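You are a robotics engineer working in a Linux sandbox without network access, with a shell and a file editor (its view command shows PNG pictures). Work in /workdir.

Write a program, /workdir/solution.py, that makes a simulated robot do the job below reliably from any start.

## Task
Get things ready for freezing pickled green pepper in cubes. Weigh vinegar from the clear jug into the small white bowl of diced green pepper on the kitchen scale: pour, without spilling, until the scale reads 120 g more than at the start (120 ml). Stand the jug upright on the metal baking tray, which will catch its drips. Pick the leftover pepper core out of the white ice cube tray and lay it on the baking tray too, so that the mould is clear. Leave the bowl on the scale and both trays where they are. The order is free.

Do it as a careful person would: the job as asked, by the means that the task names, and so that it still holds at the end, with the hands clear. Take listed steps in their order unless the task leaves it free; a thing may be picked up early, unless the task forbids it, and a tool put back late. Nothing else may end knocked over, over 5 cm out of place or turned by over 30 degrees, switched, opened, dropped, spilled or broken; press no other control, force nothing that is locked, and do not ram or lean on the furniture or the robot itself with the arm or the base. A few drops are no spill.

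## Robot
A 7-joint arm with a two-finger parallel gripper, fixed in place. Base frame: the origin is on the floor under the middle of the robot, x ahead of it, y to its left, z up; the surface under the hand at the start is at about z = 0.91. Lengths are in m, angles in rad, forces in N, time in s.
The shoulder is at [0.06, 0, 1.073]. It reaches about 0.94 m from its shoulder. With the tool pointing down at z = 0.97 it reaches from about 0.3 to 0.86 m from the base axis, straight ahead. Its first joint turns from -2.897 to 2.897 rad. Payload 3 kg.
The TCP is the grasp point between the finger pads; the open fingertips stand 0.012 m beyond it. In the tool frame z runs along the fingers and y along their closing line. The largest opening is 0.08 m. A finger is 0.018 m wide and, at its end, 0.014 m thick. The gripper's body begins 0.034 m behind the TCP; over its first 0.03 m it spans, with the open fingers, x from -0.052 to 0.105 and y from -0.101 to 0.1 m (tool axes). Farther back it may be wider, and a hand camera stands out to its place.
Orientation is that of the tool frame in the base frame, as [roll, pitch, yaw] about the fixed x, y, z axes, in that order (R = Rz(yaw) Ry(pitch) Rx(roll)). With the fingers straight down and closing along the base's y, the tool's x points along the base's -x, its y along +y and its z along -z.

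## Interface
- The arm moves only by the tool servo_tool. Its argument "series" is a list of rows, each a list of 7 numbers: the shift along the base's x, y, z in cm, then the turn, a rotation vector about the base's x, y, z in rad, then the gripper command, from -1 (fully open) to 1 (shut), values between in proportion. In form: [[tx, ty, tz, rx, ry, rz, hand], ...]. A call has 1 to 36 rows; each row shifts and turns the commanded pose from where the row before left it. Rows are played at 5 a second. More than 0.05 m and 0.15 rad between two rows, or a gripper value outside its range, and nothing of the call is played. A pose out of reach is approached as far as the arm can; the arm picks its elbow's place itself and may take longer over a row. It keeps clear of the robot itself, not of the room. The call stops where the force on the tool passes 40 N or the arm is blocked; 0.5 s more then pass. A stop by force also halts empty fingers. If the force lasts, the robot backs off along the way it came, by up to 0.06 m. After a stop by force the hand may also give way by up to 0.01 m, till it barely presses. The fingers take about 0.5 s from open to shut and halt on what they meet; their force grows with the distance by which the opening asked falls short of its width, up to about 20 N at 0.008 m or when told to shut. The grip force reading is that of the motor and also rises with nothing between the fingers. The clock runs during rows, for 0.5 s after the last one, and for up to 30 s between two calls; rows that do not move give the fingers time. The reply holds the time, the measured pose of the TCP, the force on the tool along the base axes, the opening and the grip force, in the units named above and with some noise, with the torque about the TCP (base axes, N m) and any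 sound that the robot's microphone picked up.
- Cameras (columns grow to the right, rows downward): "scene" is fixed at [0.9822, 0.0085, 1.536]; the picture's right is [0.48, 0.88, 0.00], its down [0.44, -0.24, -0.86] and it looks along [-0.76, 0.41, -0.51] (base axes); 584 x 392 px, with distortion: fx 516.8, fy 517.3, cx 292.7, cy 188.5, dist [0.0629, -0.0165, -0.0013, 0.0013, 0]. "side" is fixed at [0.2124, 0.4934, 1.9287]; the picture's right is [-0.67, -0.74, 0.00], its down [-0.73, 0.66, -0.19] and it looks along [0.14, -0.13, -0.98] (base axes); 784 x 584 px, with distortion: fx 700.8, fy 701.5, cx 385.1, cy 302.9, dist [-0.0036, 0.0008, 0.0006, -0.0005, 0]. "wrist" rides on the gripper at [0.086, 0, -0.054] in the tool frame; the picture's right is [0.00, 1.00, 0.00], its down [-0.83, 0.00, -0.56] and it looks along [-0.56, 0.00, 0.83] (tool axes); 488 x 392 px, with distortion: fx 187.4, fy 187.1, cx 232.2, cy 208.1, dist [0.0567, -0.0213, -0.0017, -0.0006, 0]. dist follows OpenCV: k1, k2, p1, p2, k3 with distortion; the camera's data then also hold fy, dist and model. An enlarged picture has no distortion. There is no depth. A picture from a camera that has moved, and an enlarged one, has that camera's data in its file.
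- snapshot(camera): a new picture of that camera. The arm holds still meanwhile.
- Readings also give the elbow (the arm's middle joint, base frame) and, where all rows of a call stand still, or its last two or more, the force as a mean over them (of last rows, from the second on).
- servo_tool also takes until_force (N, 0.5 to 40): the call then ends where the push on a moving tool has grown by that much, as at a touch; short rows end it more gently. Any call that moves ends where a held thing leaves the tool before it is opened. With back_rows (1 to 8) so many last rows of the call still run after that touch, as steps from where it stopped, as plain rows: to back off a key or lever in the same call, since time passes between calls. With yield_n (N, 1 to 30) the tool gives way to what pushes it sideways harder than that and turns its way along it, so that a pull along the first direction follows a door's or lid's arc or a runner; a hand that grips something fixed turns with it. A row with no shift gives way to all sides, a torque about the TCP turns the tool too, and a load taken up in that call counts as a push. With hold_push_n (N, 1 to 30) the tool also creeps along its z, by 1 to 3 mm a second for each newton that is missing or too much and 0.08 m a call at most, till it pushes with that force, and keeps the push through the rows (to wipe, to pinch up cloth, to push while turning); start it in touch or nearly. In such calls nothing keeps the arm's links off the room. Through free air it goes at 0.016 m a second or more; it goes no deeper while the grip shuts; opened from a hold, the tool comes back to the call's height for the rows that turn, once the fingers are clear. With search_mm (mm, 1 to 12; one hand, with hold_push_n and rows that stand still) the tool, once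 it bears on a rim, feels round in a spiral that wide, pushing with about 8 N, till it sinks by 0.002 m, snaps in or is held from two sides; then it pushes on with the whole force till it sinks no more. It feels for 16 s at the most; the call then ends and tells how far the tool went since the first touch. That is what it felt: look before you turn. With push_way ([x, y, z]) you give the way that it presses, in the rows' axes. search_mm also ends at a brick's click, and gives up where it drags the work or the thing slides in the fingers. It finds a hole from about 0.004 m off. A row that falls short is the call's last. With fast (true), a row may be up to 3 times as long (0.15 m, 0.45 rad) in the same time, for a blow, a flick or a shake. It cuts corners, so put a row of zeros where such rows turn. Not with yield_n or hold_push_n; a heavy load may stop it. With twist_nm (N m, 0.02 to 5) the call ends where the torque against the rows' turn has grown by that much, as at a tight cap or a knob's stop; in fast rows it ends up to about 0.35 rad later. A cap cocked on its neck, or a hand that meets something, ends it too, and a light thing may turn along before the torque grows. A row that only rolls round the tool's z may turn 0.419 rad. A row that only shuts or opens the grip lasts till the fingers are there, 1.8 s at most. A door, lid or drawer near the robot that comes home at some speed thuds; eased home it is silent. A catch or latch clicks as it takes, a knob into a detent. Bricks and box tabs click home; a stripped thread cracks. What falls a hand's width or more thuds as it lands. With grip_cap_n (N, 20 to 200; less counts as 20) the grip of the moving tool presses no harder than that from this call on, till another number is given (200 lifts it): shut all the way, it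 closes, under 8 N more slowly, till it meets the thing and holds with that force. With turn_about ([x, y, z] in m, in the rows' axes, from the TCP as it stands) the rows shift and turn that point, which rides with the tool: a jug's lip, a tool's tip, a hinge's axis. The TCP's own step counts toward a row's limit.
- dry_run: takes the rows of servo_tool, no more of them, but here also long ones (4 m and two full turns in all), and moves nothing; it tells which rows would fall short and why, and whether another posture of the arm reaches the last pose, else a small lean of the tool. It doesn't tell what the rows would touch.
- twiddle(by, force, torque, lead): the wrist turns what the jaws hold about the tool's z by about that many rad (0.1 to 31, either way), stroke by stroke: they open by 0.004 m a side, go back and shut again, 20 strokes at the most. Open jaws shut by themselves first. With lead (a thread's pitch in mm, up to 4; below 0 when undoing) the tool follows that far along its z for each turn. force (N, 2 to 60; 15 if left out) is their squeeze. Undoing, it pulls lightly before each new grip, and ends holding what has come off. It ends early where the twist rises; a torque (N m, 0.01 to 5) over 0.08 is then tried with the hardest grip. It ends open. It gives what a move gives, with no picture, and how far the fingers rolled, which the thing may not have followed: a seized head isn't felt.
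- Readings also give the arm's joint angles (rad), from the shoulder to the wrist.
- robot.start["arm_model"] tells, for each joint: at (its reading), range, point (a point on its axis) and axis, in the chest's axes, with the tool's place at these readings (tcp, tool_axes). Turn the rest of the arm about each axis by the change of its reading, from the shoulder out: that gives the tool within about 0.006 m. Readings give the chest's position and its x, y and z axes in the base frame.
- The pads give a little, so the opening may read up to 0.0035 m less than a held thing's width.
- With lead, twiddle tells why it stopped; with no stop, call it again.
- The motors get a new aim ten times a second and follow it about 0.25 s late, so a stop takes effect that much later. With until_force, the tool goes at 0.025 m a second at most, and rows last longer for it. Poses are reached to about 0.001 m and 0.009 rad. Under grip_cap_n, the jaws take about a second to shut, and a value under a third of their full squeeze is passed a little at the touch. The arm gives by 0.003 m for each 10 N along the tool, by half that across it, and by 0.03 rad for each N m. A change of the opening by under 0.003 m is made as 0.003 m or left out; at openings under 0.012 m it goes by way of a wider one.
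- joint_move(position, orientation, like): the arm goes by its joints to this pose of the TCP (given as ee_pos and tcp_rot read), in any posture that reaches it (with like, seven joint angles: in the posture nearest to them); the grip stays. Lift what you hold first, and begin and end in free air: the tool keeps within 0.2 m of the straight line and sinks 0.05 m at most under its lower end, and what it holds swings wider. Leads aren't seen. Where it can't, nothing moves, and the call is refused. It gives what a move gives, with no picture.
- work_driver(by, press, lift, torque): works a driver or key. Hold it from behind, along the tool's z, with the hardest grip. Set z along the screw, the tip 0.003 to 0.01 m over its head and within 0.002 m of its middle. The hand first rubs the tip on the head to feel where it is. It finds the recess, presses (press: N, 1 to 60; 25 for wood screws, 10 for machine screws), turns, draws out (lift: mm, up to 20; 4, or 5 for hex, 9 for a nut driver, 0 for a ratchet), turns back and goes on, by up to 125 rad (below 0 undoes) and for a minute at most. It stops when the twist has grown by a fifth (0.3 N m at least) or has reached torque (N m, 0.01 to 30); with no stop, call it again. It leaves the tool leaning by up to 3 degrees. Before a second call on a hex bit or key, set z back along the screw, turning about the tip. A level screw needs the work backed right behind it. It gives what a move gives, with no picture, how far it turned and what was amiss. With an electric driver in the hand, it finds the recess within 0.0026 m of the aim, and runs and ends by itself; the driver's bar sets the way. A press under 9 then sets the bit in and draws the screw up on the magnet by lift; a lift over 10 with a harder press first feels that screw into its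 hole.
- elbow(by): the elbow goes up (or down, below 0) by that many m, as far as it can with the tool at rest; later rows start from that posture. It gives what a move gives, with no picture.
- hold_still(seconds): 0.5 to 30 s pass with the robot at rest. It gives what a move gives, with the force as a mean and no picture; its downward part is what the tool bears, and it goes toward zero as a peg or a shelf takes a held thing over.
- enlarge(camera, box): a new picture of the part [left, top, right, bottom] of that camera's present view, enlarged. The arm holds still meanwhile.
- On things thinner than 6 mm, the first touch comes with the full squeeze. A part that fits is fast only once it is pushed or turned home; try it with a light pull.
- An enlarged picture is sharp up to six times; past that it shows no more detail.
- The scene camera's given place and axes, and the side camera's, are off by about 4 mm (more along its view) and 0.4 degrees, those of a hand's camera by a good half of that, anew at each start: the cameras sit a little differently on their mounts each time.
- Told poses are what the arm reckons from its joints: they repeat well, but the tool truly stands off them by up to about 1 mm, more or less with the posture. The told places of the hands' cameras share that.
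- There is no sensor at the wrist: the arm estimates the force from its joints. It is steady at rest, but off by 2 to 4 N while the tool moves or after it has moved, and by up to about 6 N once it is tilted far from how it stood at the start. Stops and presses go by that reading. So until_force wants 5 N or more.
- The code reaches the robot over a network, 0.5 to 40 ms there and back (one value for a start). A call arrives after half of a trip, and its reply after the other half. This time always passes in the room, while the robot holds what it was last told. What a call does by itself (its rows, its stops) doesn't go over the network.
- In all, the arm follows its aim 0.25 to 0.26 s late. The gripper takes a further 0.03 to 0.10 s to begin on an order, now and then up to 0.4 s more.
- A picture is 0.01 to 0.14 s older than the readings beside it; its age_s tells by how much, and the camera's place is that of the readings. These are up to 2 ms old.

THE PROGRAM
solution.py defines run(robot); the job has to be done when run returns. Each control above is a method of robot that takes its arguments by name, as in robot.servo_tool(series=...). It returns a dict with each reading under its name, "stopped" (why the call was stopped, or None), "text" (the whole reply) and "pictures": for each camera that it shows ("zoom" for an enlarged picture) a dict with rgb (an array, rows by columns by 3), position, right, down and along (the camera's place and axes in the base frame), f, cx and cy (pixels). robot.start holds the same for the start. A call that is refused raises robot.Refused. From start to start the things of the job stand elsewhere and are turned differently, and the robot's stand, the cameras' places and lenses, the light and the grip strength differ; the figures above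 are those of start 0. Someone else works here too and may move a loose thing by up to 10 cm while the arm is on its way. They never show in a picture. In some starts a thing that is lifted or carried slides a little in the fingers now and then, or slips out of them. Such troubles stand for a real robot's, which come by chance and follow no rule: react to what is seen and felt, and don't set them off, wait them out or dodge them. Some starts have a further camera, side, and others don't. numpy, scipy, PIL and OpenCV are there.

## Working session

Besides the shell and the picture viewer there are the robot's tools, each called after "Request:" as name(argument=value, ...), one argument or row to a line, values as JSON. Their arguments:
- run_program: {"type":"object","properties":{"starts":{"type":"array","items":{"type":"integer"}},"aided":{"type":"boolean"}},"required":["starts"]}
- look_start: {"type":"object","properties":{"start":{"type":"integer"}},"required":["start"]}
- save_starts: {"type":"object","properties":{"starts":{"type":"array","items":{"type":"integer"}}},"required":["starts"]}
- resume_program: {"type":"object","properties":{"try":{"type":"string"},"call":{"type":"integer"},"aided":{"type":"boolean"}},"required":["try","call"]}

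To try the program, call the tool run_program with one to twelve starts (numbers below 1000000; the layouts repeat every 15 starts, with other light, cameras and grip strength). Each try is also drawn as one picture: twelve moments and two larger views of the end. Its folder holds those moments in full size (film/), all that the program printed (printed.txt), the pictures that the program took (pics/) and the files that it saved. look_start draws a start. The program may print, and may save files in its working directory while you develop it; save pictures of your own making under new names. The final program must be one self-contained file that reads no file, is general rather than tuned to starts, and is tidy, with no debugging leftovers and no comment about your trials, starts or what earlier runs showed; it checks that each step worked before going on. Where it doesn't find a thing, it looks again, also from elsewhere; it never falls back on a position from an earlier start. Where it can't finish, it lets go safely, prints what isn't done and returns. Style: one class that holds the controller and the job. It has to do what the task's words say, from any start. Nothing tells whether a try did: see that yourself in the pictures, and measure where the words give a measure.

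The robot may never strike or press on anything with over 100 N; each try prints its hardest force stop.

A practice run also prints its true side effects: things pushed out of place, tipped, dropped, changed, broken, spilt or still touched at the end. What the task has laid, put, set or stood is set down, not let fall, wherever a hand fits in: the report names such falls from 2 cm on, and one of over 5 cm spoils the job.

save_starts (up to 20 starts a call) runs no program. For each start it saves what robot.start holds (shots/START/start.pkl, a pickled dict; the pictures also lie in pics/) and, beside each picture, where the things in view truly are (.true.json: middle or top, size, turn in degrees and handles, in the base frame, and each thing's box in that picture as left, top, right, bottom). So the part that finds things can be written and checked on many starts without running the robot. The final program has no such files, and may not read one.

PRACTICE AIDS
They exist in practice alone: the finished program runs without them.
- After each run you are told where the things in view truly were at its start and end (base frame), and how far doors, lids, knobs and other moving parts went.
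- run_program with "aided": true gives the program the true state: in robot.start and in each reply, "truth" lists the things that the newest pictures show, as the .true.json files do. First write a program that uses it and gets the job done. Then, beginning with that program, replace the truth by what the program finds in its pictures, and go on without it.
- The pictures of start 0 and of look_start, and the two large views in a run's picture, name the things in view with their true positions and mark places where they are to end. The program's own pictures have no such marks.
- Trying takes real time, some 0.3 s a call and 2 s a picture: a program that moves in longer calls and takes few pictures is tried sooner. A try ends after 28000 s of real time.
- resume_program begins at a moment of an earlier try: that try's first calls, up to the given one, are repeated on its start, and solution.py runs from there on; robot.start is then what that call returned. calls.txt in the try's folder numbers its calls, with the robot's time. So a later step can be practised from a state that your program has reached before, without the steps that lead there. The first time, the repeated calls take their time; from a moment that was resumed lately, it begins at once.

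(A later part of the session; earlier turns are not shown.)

```bash
cd /workdir && wc -l sol.py aid.py exp_inject.py && ls runs | tail -20
```

```text
  993 sol.py
  111 aid.py
   52 exp_inject.py
 1156 total
034_start21
034_start22
034_start23
034_start24
034_start25
034_start26
034_start27
034_start28
035_start27
036_start27
037_start27
038_start18
039_start18
040_start18
041_start29
041_start30
041_start31
041_start32
041_start33
041_start34
```

```bash
cd /workdir && sed -n 1,420p sol.py
```

```text
"""Moves the pepper core to the baking tray, weighs vinegar into the bowl and stands the jug on the tray.

Places on the counter are complex numbers x + iy, headings are complex numbers of length 1, and heights
count from the counter. The hand's axes are the tool's turned over: z is up when the fingers point down.
"""
import cv2
import numpy as np
from scipy import fft, ndimage
from scipy.spatial.transform import Rotation

AMOUNT = 120
COUNTER = 0.91
UP = np.array([0.0, 0.0, 1.0])

# Heights of the things, and of the hand on its ways.
TRAY_FLOOR, SCALE_TOP, MOULD_TOP, BOWL_RIM = 0.004, 0.018, 0.032, 0.084
CARRY_CORE, OVER_JUG, CARRY_JUG, TRAVEL, OVERVIEW = 0.068, 0.2, 0.232, 0.28, 0.39
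# The display's place on the scale, whose heading points away from the reader.
DISPLAY = -0.085
# Points of the jug, from the middle of its base, with x toward the spout.
HANDLE = np.array([-0.077, 0.0, 0.127])
LIP = np.array([0.073, 0.0, 0.143])
TOE = np.array([0.051, 0.0, 0.0])
# The height at which its wall is pinched, and the part of the tray in which it stands flat.
PINCH, JUG_ROOM = 0.133, (0.175, 0.085)

# The display's characters, 0 to 9 and g.
FONT = """
...--... ...--... ...--... ...--... ....---. .------. ...--... .------. ...--... ...--... ..---.--
.-###+-. ..+##-.. .-####-. .+####-. ...-##+. .######. .-+###-. +######- .+####-. .-###+-. .+###+#+
.##-+#+. .+###-.. -##++##. -##++##. ...+##+. -##----. .+#++##. -++++##- -##--##- -##-+#+. -#+..##+
-#+..+#- -+-+#-.. -+-..##- -+-..##- ..-#+#+. -#+..... -#+..--. ....-#+. -#+..+#- +#+..##- +#-..-#+
-#+..+#- ...+#-.. ....-##. ....-##. .-#+-#+. -#++++-. -#+-+-.. ....+#-. -##--##. +#-..+#- +#-..-#+
+#-..+#- ...+#-.. ...-+#+. ..-##+-. .+#.-#+. -######. +#####+. ...-#+.. .-####-. -#+.-##- +#-..+#+
+#-..+#- ...+#-.. ..-##+.. ..-++#+. -#-.-#+. ---..+#- +#+..##- ...##... -##--#+. .+#####- -#+..##+
-#+..+#- ...+#-.. .-##-... .....+#- ##+++#++ .....+#+ -#+..+#- ..-#+... +#-..+#- ..---+#- .+###+#-
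-#+..##. ...+#-.. .##-.... +#-..+#- ++++###+ -+-..+#- -#+..+#- ..+#-... +#-..+#- ---..##. ..--.-#-
.+#++#+. .++##++- +##++++- -##++##. ....-#-. -##++##. .+#++##. ..##.... -##--##. -##++#+. -++..+#-
..+##+.. -+++###- ++#####- .-+##+-. ....-#-. .-+##+-. ..+##+-. ..++.... .-###+-. .-###+.. .+####+.
........ ........ ........ ........ ........ ........ ........ ........ ........ ........ ...--...
"""
GLYPHS = [
    cv2.resize(np.float32([[".-+#".index(mark) for mark in row] for row in FONT.split()[k::11]]),
               (24, 36), interpolation=cv2.INTER_CUBIC)
    for k in range(11)
]


def point(place, height):
    """The point that stands so high over a place."""
    return np.stack(np.broadcast_arrays(np.real(place), np.imag(place), COUNTER + height), -1)


def plan(vector):
    """A point or direction as seen from above."""
    return vector[..., 0] + 1j * vector[..., 1]


def unit(direction):
    return direction / np.abs(direction)


def spin(degrees):
    return np.exp(1j * np.radians(degrees))


def frame(heading=1, pitch=0.0, roll=0.0):
    """Axes whose x points along the heading and dips by the pitch (degrees)."""
    return Rotation.from_euler("ZXY", [np.angle(heading, deg=True), roll, pitch], degrees=True).as_matrix()


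def square(centre, half, step, heading=1):
    """The places of a square grid, by rows and columns."""
    ticks = np.arange(-round(half / step), round(half / step) + 1) * step
    return centre + heading * (ticks[None] + 1j * ticks[:, None])


def combinations(*choices):
    return np.stack(np.meshgrid(*choices, indexing="ij"), -1).reshape(-1, len(choices))


def circle(radius, centre=0):
    return centre + radius * spin(np.linspace(-180, 180, 121))


def rounded(length, width, radius, centre=0):
    arc = radius * spin(np.linspace(0, 90, 16))
    corner = complex(length / 2 - radius, width / 2 - radius)
    line = np.r_[corner + arc, -corner.conjugate() + 1j * arc, -corner - arc, corner.conjugate() - 1j * arc]
    return centre + np.r_[line, line[0]]


def trace(lines, height, gap=0.003):
    """Level lines cut into short segments: an array of (start or end, segment, xyz)."""
    segments = []
    for line in lines:
        run = np.r_[0, np.cumsum(np.abs(np.diff(line)))]
        even = np.interp(np.linspace(0, run[-1], int(run[-1] / gap) + 2), run, line)
        segments.append([even[:-1], even[1:]])
    return point(np.hstack(segments), height - COUNTER)


# Each thing's edges, level by level; the turn (degrees) after which it looks the same; the least fit that counts.
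JUG_RIM = trace([circle(0.0586 + 0.0125 * np.exp(-(np.linspace(-180, 180, 121) / 19) ** 2))], 0.144)
JUG_HANDLE = trace([np.array([-0.062, -0.096, -0.096, -0.062]) + 0.0112j * np.array([1, 1, -1, -1])], 0.127, 0.0015)
CELLS = [rounded(0.0285, 0.038, 0.002, complex(0.0352 * k, y)) for k in range(-3, 4) for y in (-0.022, 0.022)]
SHAPES = {
    "jug": ([JUG_RIM, JUG_HANDLE], 360, 0.33),
    "bowl": ([trace([circle(0.079)], BOWL_RIM)], 1, 0.4),
    "scale": ([trace([rounded(0.22, 0.17, 0.02)], SCALE_TOP, 0.005),
               trace([rounded(0.024, 0.06, 0, DISPLAY), circle(0.009, DISPLAY - 0.055j)], SCALE_TOP),
               trace([circle(0.079, 0.02)], BOWL_RIM)], 360, 0.45),
    "mould": ([trace([rounded(0.27, 0.105, 0.013)], MOULD_TOP, 0.002), trace(CELLS, MOULD_TOP, 0.005)], 180, 0.4),
    "tray": ([trace([rounded(0.298, 0.208, 0.022)], 0.018),
              trace([rounded(0.265, 0.175, 0.012)], TRAY_FLOOR, 0.006)], 180, 0.5),
}


def project(picture, points):
    offset = points - picture["position"]
    depth = np.maximum(offset @ picture["along"], 1e-3)
    x, y = offset @ picture["right"] / depth, offset @ picture["down"] / depth
    k1, k2, p1, p2, _ = picture.get("dist", np.zeros(5))
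    r = np.minimum(x * x + y * y, 2.8)
    gain = 1 + k1 * r + k2 * r * r
    x, y = x * gain + 2 * p1 * x * y + p2 * (r + 2 * x * x), y * gain + p1 * (r + 2 * y * y) + 2 * p2 * x * y
    return np.stack([picture["cx"] + picture["f"] * x, picture["cy"] + picture.get("fy", picture["f"]) * y], -1)


def pixels_per_metre(picture, target):
    return picture["f"] / np.linalg.norm(target - picture["position"])


def top_view(picture, places, height):
    """The picture laid on a level grid of places, and which of them it shows."""
    points = point(places, height)
    pixels = project(picture, points).astype(np.float32)
    seen = (pixels > 1).all(-1) & (pixels < np.subtract(picture["rgb"].shape[1::-1], 2)).all(-1)
    cell = abs(places[0, 1] - places[0, 0]) * pixels_per_metre(picture, points.mean((0, 1)))
    smooth = cv2.GaussianBlur(picture["rgb"].astype(np.float32), (0, 0), max(0.3, 0.4 * cell))
    return cv2.remap(smooth, pixels, None, cv2.INTER_LINEAR, borderMode=cv2.BORDER_REPLICATE), seen


def is_red(rgb):
    return rgb[..., 0] > 2 * rgb[..., 1:].max(-1) + 8


def is_green(rgb):
    return (rgb[..., 1] > 1.1 * rgb[..., 0] + 3) & (rgb[..., 1] > 1.4 * rgb[..., 2] + 3)


def vinegar_share(picture, place):
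    """How much of a ring at the bottom of a jug that stands there looks brown."""
    places = square(place, 0.042, 0.002)
    view, seen = top_view(picture, places, 0.025)
    tint = np.median((picture["rgb"][..., 0] + 1.0) / (picture["rgb"][..., 2] + 1.0))
    return np.mean((seen & (view[..., 0] > 1.35 * tint * view[..., 2]))[abs(abs(places - place) - 0.036) < 0.003])


def edge_field(rgb, blur, spread, faint=None):
    """The direction of the edge at each pixel as a doubled angle, fading out below a faint contrast."""
    down, right = np.gradient(cv2.GaussianBlur(np.log(rgb.mean(-1, dtype=np.float32) + 20), (0, 0), blur))
    along = 1j * right - down
    faint = faint or 0.7 * np.median(np.abs(along)) + 1e-5
    return ndimage.gaussian_filter(along ** 2 / (np.abs(along) ** 2 + faint ** 2), spread)


def edge_gauge(picture, target, tolerance):
    """A function that rates segments near a target: 1 on an edge of the picture, 0 where they are out of view."""
    scale = pixels_per_metre(picture, target)
    field = edge_field(picture["rgb"], max(0.8, 0.0004 * scale), max(0.8, tolerance * scale))

    def rate(segments):
        start, end = np.moveaxis(plan(project(picture, segments)), -2, 0)
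        middle = (start + end) / 2
        edges = ndimage.map_coordinates(field, [middle.imag, middle.real], order=1)
        return (edges * unit(end - start + 1e-9).conj() ** 2).real

    return rate


def overall_fit(ratings):
    """One figure for a whole outline, in which its weaker half counts most."""
    seen = ratings[ratings != 0]
    if len(seen) < 0.55 * len(ratings):
        return 0.0
    weaker = np.sort(ndimage.uniform_filter1d(seen, 9))[:len(seen) // 2]
    return (seen.mean() + weaker.mean()) / 2 * np.sqrt(len(seen) / len(ratings))


def climb(rate, outline_at, start, steps):
    """Improves the figures that place an outline, in ever finer steps."""
    best, moves = np.array(start, float), combinations(*[(0, -step, step) for step in steps])
    for fraction in (1, 0.5, 0.25):
        for _ in range(8):
            choice = rate(outline_at(best + fraction * moves)).mean(-1).argmax()
            best = best + fraction * moves[choice]
            if choice == 0:
                break
    return best


def scan(pictures, parts, near, reach, headings):
    """Rough (x, y, yaw) of the best matches of an outline around a place, by correlating top views."""
    step = 0.003 if reach < 0.2 else 0.005
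    margin = int(max(np.abs(plan(part)).max() for part in parts) / step) + 2
    places = square(near, reach + margin * step, step)
    size, inner = (fft.next_fast_len(len(places)),) * 2, (slice(margin, len(places) - margin),) * 2
    spectra = []
    for part in parts:
        views = [top_view(picture, places, part[0, 0, 2]) for picture in pictures]
        spectra.append(fft.fft2(sum(edge_field(view, 0.7, 0.6, 0.025) * seen for view, seen in views), size))
    maps = []
    for heading in headings:
        total = 0
        for part, spectrum in zip(parts, spectra):
            start, end = plan(part) * heading / step
            pattern = np.zeros(size, np.complex64)
            cells = np.round([start.imag, start.real]).astype(int)
            np.add.at(pattern, tuple(cells), unit(end - start) ** 2)
            total = total + spectrum * fft.fft2(pattern).conj()
        maps.append(fft.ifft2(total).real[inner])
    maps, found = np.array(maps), []
    best = maps.max(0)
    peaks = np.argwhere(best == ndimage.maximum_filter(best, 7))
    for row, column in peaks[np.argsort(-best[tuple(peaks.T)])[:8]]:
        place = places[inner][row, column]
        by_heading = maps[:, max(row - 1, 0):row + 2, max(column - 1, 0):column + 2].max((1, 2))
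        tops = np.flatnonzero(by_heading == ndimage.maximum_filter1d(by_heading, 5, mode="wrap"))
        found += [(place.real, place.imag, np.angle(headings[k])) for k in tops[np.argsort(-by_heading[tops])[:2]]]
    return found


class Job:
    """The arm's controller and the steps of the job. A step that fails raises RuntimeError."""

    def __init__(self, robot):
        self.robot = robot
        self.state = robot.start
        self.cameras = dict(robot.start["pictures"])
        self.shoulder = plan(np.array(robot.start["chest position"])) + 0.06
        self.wrist_range = robot.start["arm_model"]["range"][6]
        position, axes = self.pose()
        wrist = self.cameras["wrist"]
        self.mount = {key: wrist[key] @ axes for key in ("right", "down", "along")}
        self.mount["position"] = (wrist["position"] - position) @ axes
        self.opening = 0.08
        self.places, self.headings = {}, {}
        self.held = self.good_place = None
        # How the jug hangs in the hand: its pitch (degrees), and how far its handle is ahead, above and beside.
        self.hold = np.zeros(4)
        # The hand's pitch and pose as last aimed at while pouring, and the jug's tilt at which vinegar ran.
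        self.pitch, self.aim, self.brink = 0.0, None, 55.0
        self.goal = self.grams = None

    # Moving the arm

    def pose(self):
        axes = Rotation.from_euler("xyz", self.state["tcp_rot"]).as_matrix() * [1, -1, -1]
        return np.array(self.state["ee_pos"]), axes

    def row(self, shift=(0, 0, 0), turn=(0, 0, 0)):
        return [*(100 * float(x) for x in shift), *(float(x) for x in turn), float(1 - self.opening / 0.04)]

    def steps(self, shift, turn, speed, turn_speed):
        count = int(5 * max(np.linalg.norm(shift) / speed, np.linalg.norm(turn) / turn_speed)) + 1
        return [self.row(shift / count, turn / count)] * count

    def play(self, rows, **options):
        """Plays rows of any number. Only a touch that was asked for may end them early."""
        target = self.pose()[0] + np.sum(rows, 0)[:3] / 100
        for first in range(0, len(rows), 36):
            self.state = self.robot.servo_tool(series=rows[first:first + 36], **options)
            if self.state["stopped"] and "until_force" in options:
                return
            if self.state["stopped"]:
                raise RuntimeError(self.state["stopped"])
        if not options and np.linalg.norm(self.pose()[0] - target) > 0.01:
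            raise RuntimeError("the arm fell short")

    def move(self, position=None, axes=None, speed=0.2, turn_speed=0.6, **options):
        """Goes straight to a pose, at no more than so many m and rad a second, and keeps the elbow up."""
        start, start_axes = self.pose()
        shift = np.zeros(3) if position is None else position - start
        turn = np.zeros(3) if axes is None else Rotation.from_matrix(axes @ start_axes.T).as_rotvec()
        if np.linalg.norm(shift) > 0.001 or np.linalg.norm(turn) > 0.01:
            self.play(self.steps(shift, turn, speed, turn_speed), **options)
        if not options and abs(np.sin(self.state["joint angles"][1:3]).prod()) > 0.3:
            self.state = self.robot.elbow(by=0.2)

    def descend(self, place, height):
        """Feels its way down around a thing, and must get all the way."""
        self.move(point(place, height), until_force=10)
        if np.linalg.norm(self.pose()[0] - point(place, height)) > 0.004:
            raise RuntimeError("something is in the fingers' way")

    def set_opening(self, opening, **options):
        self.opening = opening
        self.state = self.robot.servo_tool(series=[self.row()] * 2, **options)

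    def wrist_angle(self, place, heading):
        """About where the last joint stands when the upright hand has this place and heading."""
        middle = np.mean(self.wrist_range)
        return middle + np.angle((self.shoulder - place) / heading * np.exp(-1j * middle))

    def swing_angle(self, place, heading):
        """The turn about the vertical that leads to a heading without running the last joint into its stop."""
        start, axes = self.pose()
        bearing = np.angle((place - self.shoulder) / (plan(start) - self.shoulder))
        rough = self.state["joint angles"][6] - self.wrist_angle(place, heading) + bearing
        return rough + np.angle(heading / plan(axes[:, 0]) * np.exp(-1j * rough))

    def swing(self, position, heading, speed=0.2):
        self.play(self.steps(position - self.pose()[0], UP * self.swing_angle(plan(position), heading), speed, 0.7))

    def drawn_in(self, place):
        """The nearest place that the upright hand reaches with ease."""
        return self.shoulder + unit(place - self.shoulder) * np.clip(abs(place - self.shoulder), 0.3, 0.68)

    def sheltered(self, place):
        """A place nearby where the hand can turn: clear of the robot, and not past the scale, where walls may be."""
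        origin, facing = self.places["scale"], self.headings["scale"]
        local, shoulder = (self.drawn_in(place) - origin) / facing, (self.shoulder - origin) / facing
        side = min(local.imag, 0)
        nearest = shoulder.real + np.sqrt(max(0.4 ** 2 - (side - shoulder.imag) ** 2, 0))
        return origin + facing * complex(np.clip(local.real, nearest, -0.02), side)

    def rise(self):
        """Brings the empty hand up to travelling height, fingers down."""
        position, axes = self.pose()
        if position[2] < COUNTER + OVER_JUG - 0.02:
            self.move(point(plan(position), OVER_JUG - 0.01))
        if position[2] < COUNTER + TRAVEL - 0.005 or axes[2, 2] < 0.999:
            self.move(point(self.drawn_in(plan(position)), TRAVEL), frame(plan(axes[:, 0])))

    def travel(self, place, heading, height):
        """Takes the empty hand over the top of everything to above a place."""
        self.rise()
        level = max(height, TRAVEL)
        if abs(self.swing_angle(place, heading)) > 0.2:
            self.move(point(self.sheltered(plan(self.pose()[0])), TRAVEL))
            self.swing(point(self.sheltered(place), level), heading)
        self.move(point(self.drawn_in(place), level), frame(heading))
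        self.move(point(place, height), frame(heading))

    def gap_to(self, name, place, heading):
        """How far the body of the upright hand stays from the middle of a thing."""
        local = (self.places.get(name, self.shoulder + 9) - place) / heading
        return np.hypot(np.maximum(abs(local.real - 0.034) - 0.086, 0), np.maximum(abs(local.imag) - 0.1, 0))

    def has_room(self, place, heading):
        """Whether the upright hand, working low at this place, stays off its joint stops, the wall and the bottle."""
        low, high = self.wrist_range
        corners = place + heading * np.array([-0.052 - 0.1j, -0.052 + 0.1j, 0.11 - 0.1j, 0.11 + 0.1j])
        return (low + 0.25 < self.wrist_angle(place, heading) < high - 0.25
                and ((corners - self.places["scale"]) / self.headings["scale"]).real.max() < 0.135
                and self.gap_to("bottle", place, heading) > 0.042)

    def reaches(self, place, heading, *heights):
        """Whether the upright hand gets to each of these heights over a place."""
        shifts = np.diff([self.pose()[0], *(point(place, height) for height in heights)], axis=0)
        rows = [self.row(shifts[0], UP * self.swing_angle(place, heading)), *map(self.row, shifts[1:])]
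        return self.robot.dry_run(series=rows)["text"].startswith("every row is in reach")

    # Looking

    def snapshot(self, camera):
        return self.robot.snapshot(camera=camera)["pictures"][camera]

    def enlarge(self, camera, points):
        """An enlarged picture that spans the points, or the whole view if they lie outside it."""
        view = dict(self.cameras[camera])
        if camera == "wrist":
            position, axes = self.pose()
            view.update({key: axes @ vector for key, vector in self.mount.items()})
            view["position"] += position
        pixels = np.clip(project(view, points).reshape(-1, 2), 0, view["rgb"].shape[1::-1])
        low, high = pixels.min(0), pixels.max(0)
        if (high - low).min() < 12:
            return self.snapshot(camera)
        return self.robot.enlarge(camera=camera, box=[int(x) for x in (*low, *high)])["pictures"]["zoom"]

    def close_up(self, camera, place, height, radius):
        return self.enlarge(camera, point(circle(radius, place), height))

    def lies_on(self, name, place, length, width):
        local = (place - self.places[name]) / self.headings[name]
        return abs(local.real) < length / 2 and abs(local.imag) < width / 2

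    def floor_at(self, place):
        if self.lies_on("mould", place, 0.27, 0.105):
            return MOULD_TOP
        return TRAY_FLOOR if self.lies_on("tray", place, 0.3, 0.21) else 0.0

    def matches(self, name, pictures, near, reach, heading=None):
        """The (fit, place, heading) at which a thing's outline may lie, the best first."""
        parts, period, _ = SHAPES[name]
        if name == "jug":
            parts = [part + UP * min(self.floor_at(near), TRAY_FLOOR) for part in parts]
        outline = np.hstack(parts)
        headings = spin(np.arange(0, period, 5)) if heading is None else heading * spin(np.arange(-10, 11, 5))
        turns = np.outer(np.radians(np.arange(0, period if heading is None else 1, 3)), (0, 0, 1))

        def outline_at(poses):
            x, y, yaw = poses.T[..., None, None]
            return point(x + 1j * y + plan(outline) * np.exp(1j * yaw), outline[..., 2])

        target = point(near, outline[0, 0, 2])
        gauges = [[edge_gauge(picture, target, tolerance) for tolerance in (0.002, 0.0006)] for picture in pictures]
        found = []
        for start in scan(pictures, parts, near, reach, headings):
            fits = []
            for rough, fine in gauges:
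                pose = climb(rough, outline_at, start, (0.003, 0.003, 0.04))
                pose = climb(fine, outline_at, pose, (0.001, 0.001, 0.015))
                turn = turns[fine(outline_at(pose + turns)).mean(-1).argmax()]
                pose = climb(fine, outline_at, pose + turn, (0.001, 0.001, 0.015))
                fits.append(overall_fit(fine(outline_at(pose[None]))[0]))
            place = complex(*pose[:2])
            if name != "jug" or abs(place - self.places["scale"]) > 0.1 and abs(place - self.middle()) < 0.45:
```

```bash
cd /workdir && sed -n 420,720p sol.py
```

```text
            if name != "jug" or abs(place - self.places["scale"]) > 0.1 and abs(place - self.middle()) < 0.45:
                found.append((np.mean(fits), place, np.exp(1j * pose[2])))
        return sorted(found, key=lambda match: -match[0])

    def accept(self, name, matches, least=None):
        """Notes the best match as the thing's place, if it fits well enough."""
        fit, place, heading = max(matches, key=lambda match: match[0], default=(0, 0, 0))
        if fit <= (least or SHAPES[name][2]):
            return False
        self.places[name], self.headings[name] = place, heading
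        return True

    def sightings(self, name, place, camera="wrist", reach=0.12, heading=None):
        """The matches of a thing in a close-up of what lies around a place."""
        outline = np.hstack(SHAPES[name][0])
        picture = self.close_up(camera, place, outline[0, 0, 2], np.abs(plan(outline)).max() + 0.7 * reach)
        return [match for match in self.matches(name, [picture], place, reach, heading)
                if name != "jug" or vinegar_share(picture, match[1]) > 0.15]

    def update(self, name, camera="wrist"):
        """Looks for a thing around the place where it was last seen; tells whether it is there."""
        return self.accept(name, self.sightings(name, self.places[name], camera))

    def find_again(self, name):
        """Finds a thing anew without moving the arm. A far camera is believed only if it shows a real move."""
        known = self.places[name]
        for camera in self.camera_order():
            if self.update(name, camera):
                if camera != "wrist" and abs(self.places[name] - known) < 0.015:
                    self.places[name] = known
                return
        raise RuntimeError(f"no camera shows the {name}")

    def camera_order(self):
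        return sorted(self.cameras, key=lambda camera: camera != "wrist")

    def hover(self, place, height=TRAVEL):
        """Holds the open hand so that its camera looks down at a place from the robot's side."""
        self.opening = 0.08
        self.travel(self.sheltered(place), -self.headings["scale"], height)

    def middle(self):
        return (2 * self.places["tray"] + self.places["mould"] + self.places["scale"]) / 4

    def lookouts(self):
        """Takes the hand to one high place over the counter after another."""
        for offset in (-0.03 - 0.04j, 0.12 - 0.14j, 0.1 + 0.1j, -0.08 - 0.2j, -0.1 + 0.1j):
            self.hover(self.middle() + offset * self.headings["scale"], OVERVIEW)
            yield

    def locate(self, name):
        """Finds a thing from right above it: where it was last seen, or else where other views suggest."""
        def leads():
            if name in self.places:
                yield self.places[name]
            hints = []
            for _ in self.lookouts():
                wide = self.matches(name, [self.snapshot("scene"), self.snapshot("wrist")], self.middle(), 0.45)[:4]
                yield from (place for fit, place, _ in wide if fit > SHAPES[name][2])
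                hints += wide
            yield from (place for _, place, _ in sorted(hints, key=lambda match: -match[0])[:12])

        tried = []
        for place in leads():
            if any(abs(place - earlier) < 0.02 for earlier in tried):
                continue
            tried.append(place)
            found = []
            for offset in (0, 0.07 + 0.07j, 0.07 - 0.07j):
                self.hover(place + offset * self.headings["scale"], TRAVEL if name == "jug" else TRAVEL + 0.06)
                found += self.sightings(name, place)
                if not found or any(fit > 0.4 for fit, _, _ in found):
                    break
            if self.accept(name, found):
                return
        raise RuntimeError(f"the {name} is not to be seen")

    def find_bottle(self):
        """Notes where the tall red bottle stands, which the hand has to keep away from."""
        places, votes = square(self.middle(), 0.6, 0.005), 0
        for picture in (*self.cameras.values(), *map(self.snapshot, self.cameras)):
            for height in np.arange(-0.095, 0.24, 0.01):
                view, seen = top_view(picture, places, height)
                weight = np.interp(height, (-0.05, 0, 0.1, 0.17, 0.19), (-1, 1, 1, 2, -2))
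                votes = votes + weight * (is_red(view) & seen)
        votes = ndimage.gaussian_filter(votes, 2)
        if votes.max() > 10:
            self.places["bottle"] = places.flat[votes.argmax()]

    def find_core(self, picture, near, reach):
        """The place and axis of a red collar that has a green stem by it, or None."""
        height = self.floor_at(near) + 0.018
        for _ in range(2):
            places = square(near, reach, 0.001)
            view, seen = top_view(picture, places, height)
            red = cv2.morphologyEx(np.uint8(is_red(view) & seen), cv2.MORPH_CLOSE, np.ones((5, 5)))
            green, collars = places[is_green(view) & seen], []
            for contour in cv2.findContours(red, cv2.RETR_EXTERNAL, cv2.CHAIN_APPROX_NONE)[0]:
                hull = cv2.moments(cv2.convexHull(contour))
                if 150 < hull["m00"] < 2600:
                    place = places[0, 0] + 0.001 * complex(hull["m10"], hull["m01"]) / hull["m00"]
                    across = np.sqrt(complex(hull["mu20"] - hull["mu02"], 2 * hull["mu11"]) + 1e-9)
                    collars.append((np.sum(np.abs(green - place) < 0.04), place, 1j * unit(across)))
            stem, near, axis = max(collars, key=lambda collar: collar[0], default=(0, 0, 0))
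            if stem < 25:
                return None
            height, reach = self.floor_at(near) + 0.018, 0.06
        self.places["core"] = near
        return near, axis

    def locate_core(self):
        """Finds the core from right above it, and returns its place and axis."""
        def leads():
            yield self.places.get("core", self.places["mould"])
            for _ in self.lookouts():
                for camera in self.camera_order():
                    found = self.find_core(self.snapshot(camera), self.middle(), 0.5)
                    if found:
                        yield found[0]

        for place in leads():
            for _ in range(3):
                self.hover(place + 0.06 * self.headings["scale"])
                found = self.find_core(self.close_up("wrist", place, MOULD_TOP, 0.17), place, 0.2)
                if not found:
                    break
                if abs(found[0] - place) < 0.04:
                    return found
                place = found[0]
        raise RuntimeError("the core is not to be seen")

    def read_digits(self, picture):
        """The number of grams that the display shows, or None."""
        facing = self.headings["scale"]
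        for count, spacing in ((3, 0.0111), (2, 0.012), (1, 0.012)):
            places = square(self.places["scale"] + facing * DISPLAY, 0.052, spacing / 24, -1j * facing)
            ink = -cv2.GaussianBlur(top_view(picture, places, SCALE_TOP)[0].mean(-1)[::-1], (0, 0), 0.8)
            *digits, letter = (cv2.matchTemplate(ink, glyph, cv2.TM_CCOEFF_NORMED) for glyph in GLYPHS)
            letter[:11] = letter[:, :len(letter) // 2] = 0
            row, column = np.unravel_index(letter.argmax(), letter.shape)
            cells = np.array([[fits[row - 11:row - 4, max(left - 3, 0):max(left + 4, 1)].max() for fits in digits]
                              for left in column - 36 - 24 * np.arange(count + 1)])
            if letter.max() > 0.7 and cells[:-1].max(1).min() > 0.75 and cells[-1].max() < 0.6:
                return int(cells[:-1].argmax(1) @ 10 ** np.arange(count))
        return None

    def read_scale(self):
        """The first reading that a camera gives and that agrees with the last one, or None."""
        for camera in self.camera_order():
            display = self.places["scale"] + self.headings["scale"] * DISPLAY
            grams = self.read_digits(self.close_up(camera, display, SCALE_TOP, 0.05))
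            if grams is not None and (self.grams is None or -15 < grams - self.grams < 45):
                return grams
        return None

    def settle(self):
        """Waits till the scale reads the same twice."""
        last = None
        for attempt in range(8):
            self.state = self.robot.hold_still(seconds=0.5)
            grams = self.read_scale()
            if grams is None and attempt % 2:
                self.find_again("scale")
            if grams is not None and last is not None and abs(grams - last) <= attempt // 3:
                self.grams = grams
                return
            last = grams
        raise RuntimeError("the scale gives no steady reading")

    def survey(self):
        """Finds the scale and the trays, first roughly and then from close by."""
        pictures = list(self.cameras.values())
        for bearing in (0, -25, 25, -50, None):
            for name in {"scale", "mould", "tray"} - set(self.places):
                self.accept(name, [match for picture in pictures
                                   for match in self.matches(name, [picture], self.shoulder + 0.2, 0.85)])
            if len(self.places) >= 3:
                break
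            if bearing is None:
                raise RuntimeError("the scale or a tray is not to be seen")
            self.move(point(self.shoulder + 0.32 * spin(bearing), OVERVIEW), until_force=10)
            pictures = [self.snapshot(camera) for camera in self.cameras]
        next(self.lookouts())
        for name in [name for name in ("scale", "mould", "tray") if not self.update(name)]:
            self.locate(name)
        self.places["bowl"] = self.places["scale"] + 0.02 * self.headings["scale"]
        self.accept("jug", self.matches("jug", [self.snapshot("scene"), self.snapshot("wrist")], self.middle(), 0.45))

    # The core

    def core_spot(self, heading):
        """A place at an end of the tray, not so near the shoulder that the elbow must swing out, nor near the jug."""
        x, y = combinations(np.linspace(-0.085, 0.085, 18), np.linspace(-0.03, 0.03, 7)).T
        spots = self.places["tray"] + self.headings["tray"] * (x + 1j * y)
        cramped = np.maximum(0.335 - abs(spots - self.shoulder), 0)
        crowded = np.maximum(0.11 - self.gap_to("jug", spots, heading), 0)
        awkward = 0.3 * abs(y) - abs(x) + 0.02 * abs(spots - self.places["mould"])
        return spots[np.argmin(20 * cramped + 5 * crowded + awkward)]

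    def jug_spot(self):
        """The place on the tray at the other end from the core."""
        spots = self.places["tray"] + self.headings["tray"] * np.array([-0.06, 0.06])
        return spots[np.argmax(abs(spots - self.places.get("core", self.shoulder)))]

    def pick_core(self):
        place, axis = self.locate_core()
        heading = axis * np.copysign(1, (axis / -self.headings["scale"]).real)
        height = self.floor_at(place) + 0.018
        self.opening = 0.064
        self.travel(place, heading, height + 0.07)
        found = self.find_core(self.close_up("wrist", place, height, 0.06), place, 0.06)
        if not found or abs(found[0] - place) > 0.015:
            raise RuntimeError("the core has moved")
        place = found[0]
        self.move(point(place, height + 0.04))
        self.descend(place, height)
        # The core is soft: close in small steps, and stop at the first firm touch.
        self.opening = 0.053
        while self.state["gripper_force"] < 5 and self.opening > 0.015:
            self.set_opening(self.opening - 0.0032)
        self.held = "core"
        self.move(point(place, CARRY_CORE), speed=0.05)
        if not self.holds_something():
            raise RuntimeError("the core did not come up")

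    def holds_something(self):
        return self.state["width"] > max(self.opening + 0.0008, 0.012) and self.state["gripper_force"] > 2

    def lay_core(self):
        spot = self.core_spot(plan(self.pose()[1][:, 0]))
        self.move(point(spot, CARRY_CORE), speed=0.12)
        self.move(point(spot, TRAY_FLOOR + 0.042), speed=0.08)
        if not self.holds_something():
            raise RuntimeError("the core slipped out")
        self.places["core"] = spot
        self.release_here(TRAY_FLOOR + 0.016)

    def release_here(self, lowest):
        """Lowers the hand till what it holds touches down, and opens it."""
        self.move(point(plan(self.pose()[0]), lowest), speed=0.02, until_force=5)
        self.set_opening(0.064)
        self.held = None
        self.rise()

    def core_is_on_tray(self):
        place, _ = self.locate_core()
        self.update("tray")
        return self.lies_on("tray", place, 0.24, 0.15) and abs(place - self.jug_spot()) > 0.1

    def clear_mould(self):
        self.find_again("tray")
        self.pick_core()
        self.lay_core()
        if not self.core_is_on_tray():
            raise RuntimeError("the core lies off the tray")

    # The jug

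    def handle_pose(self, angle=0, shift=0):
        """The place and heading of the hand on the jug's handle, were the jug turned and shifted by so much."""
        spout = self.headings["jug"] * spin(angle)
        return self.places["jug"] + shift + spout * HANDLE[0], spout

    def rim_pose(self, bearing, side, angle=0, shift=0):
        """The same for a pinch on its rim, at a bearing from the spout."""
        outward = self.headings["jug"] * spin(bearing + angle)
        return self.places["jug"] + shift + 0.057 * outward, 1j * side * outward

    def come_to_jug(self, pose_of, opening):
        """Brings the fingers to just above a part of the jug, making sure on the way that it still stands there."""
        self.opening = opening
        place, heading = pose_of()
        self.travel(self.drawn_in(place), heading, TRAVEL + 0.02)
        if not self.accept("jug", self.sightings("jug", self.places["jug"], "wrist", 0.012, self.headings["jug"]), 0.22):
            raise RuntimeError("the jug has moved")
        place, heading = pose_of()
        self.move(point(place, OVER_JUG), frame(heading))
        self.move(point(place, 0.172))
        return place

    def plan_turn(self, shift=0):
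        """The pinch and the turn that, with a shift, let the hand get at the jug's handle; None if there are none."""
        choices = []
        for bearing, side, angle in combinations(np.r_[-130:-49:20, 50:131:20], (-1, 1), np.arange(-180, 181, 15)):
            path = [self.rim_pose(bearing, side, share * angle, share * shift) for share in np.linspace(0, 1, 7)]
            handle = self.handle_pose(angle, shift)
            smooth = np.abs(np.diff([self.wrist_angle(*pose) for pose in path])).max() < 1
            if (shift or abs(angle) > 20) and smooth and all(self.has_room(*pose) for pose in (*path, handle)):
                stretch = max(abs(place - self.shoulder) for place, _ in path) + abs(handle[0] - self.shoulder)
                later_turn = self.wrist_angle(self.staging_place(), self.pouring_heading()) - self.wrist_angle(*handle)
                choices.append((stretch + 0.02 * (abs(np.radians(angle)) + abs(later_turn)), bearing, side, angle))
        for _, bearing, side, angle in sorted(choices)[:40]:
            if all(self.reaches(*self.rim_pose(bearing, side, *way), OVER_JUG, PINCH) for way in ((), (angle, shift))):
                return bearing, side, angle, shift
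        return None

    def turn_jug(self, bearing, side, angle, shift):
        """Takes the jug by its rim, turns and shifts it just above the counter, and sets it down."""
        self.descend(self.come_to_jug(lambda: self.rim_pose(bearing, side), 0.036), PINCH)
        self.set_opening(0, grip_cap_n=200)
        if self.state["width"] < 0.001:
```

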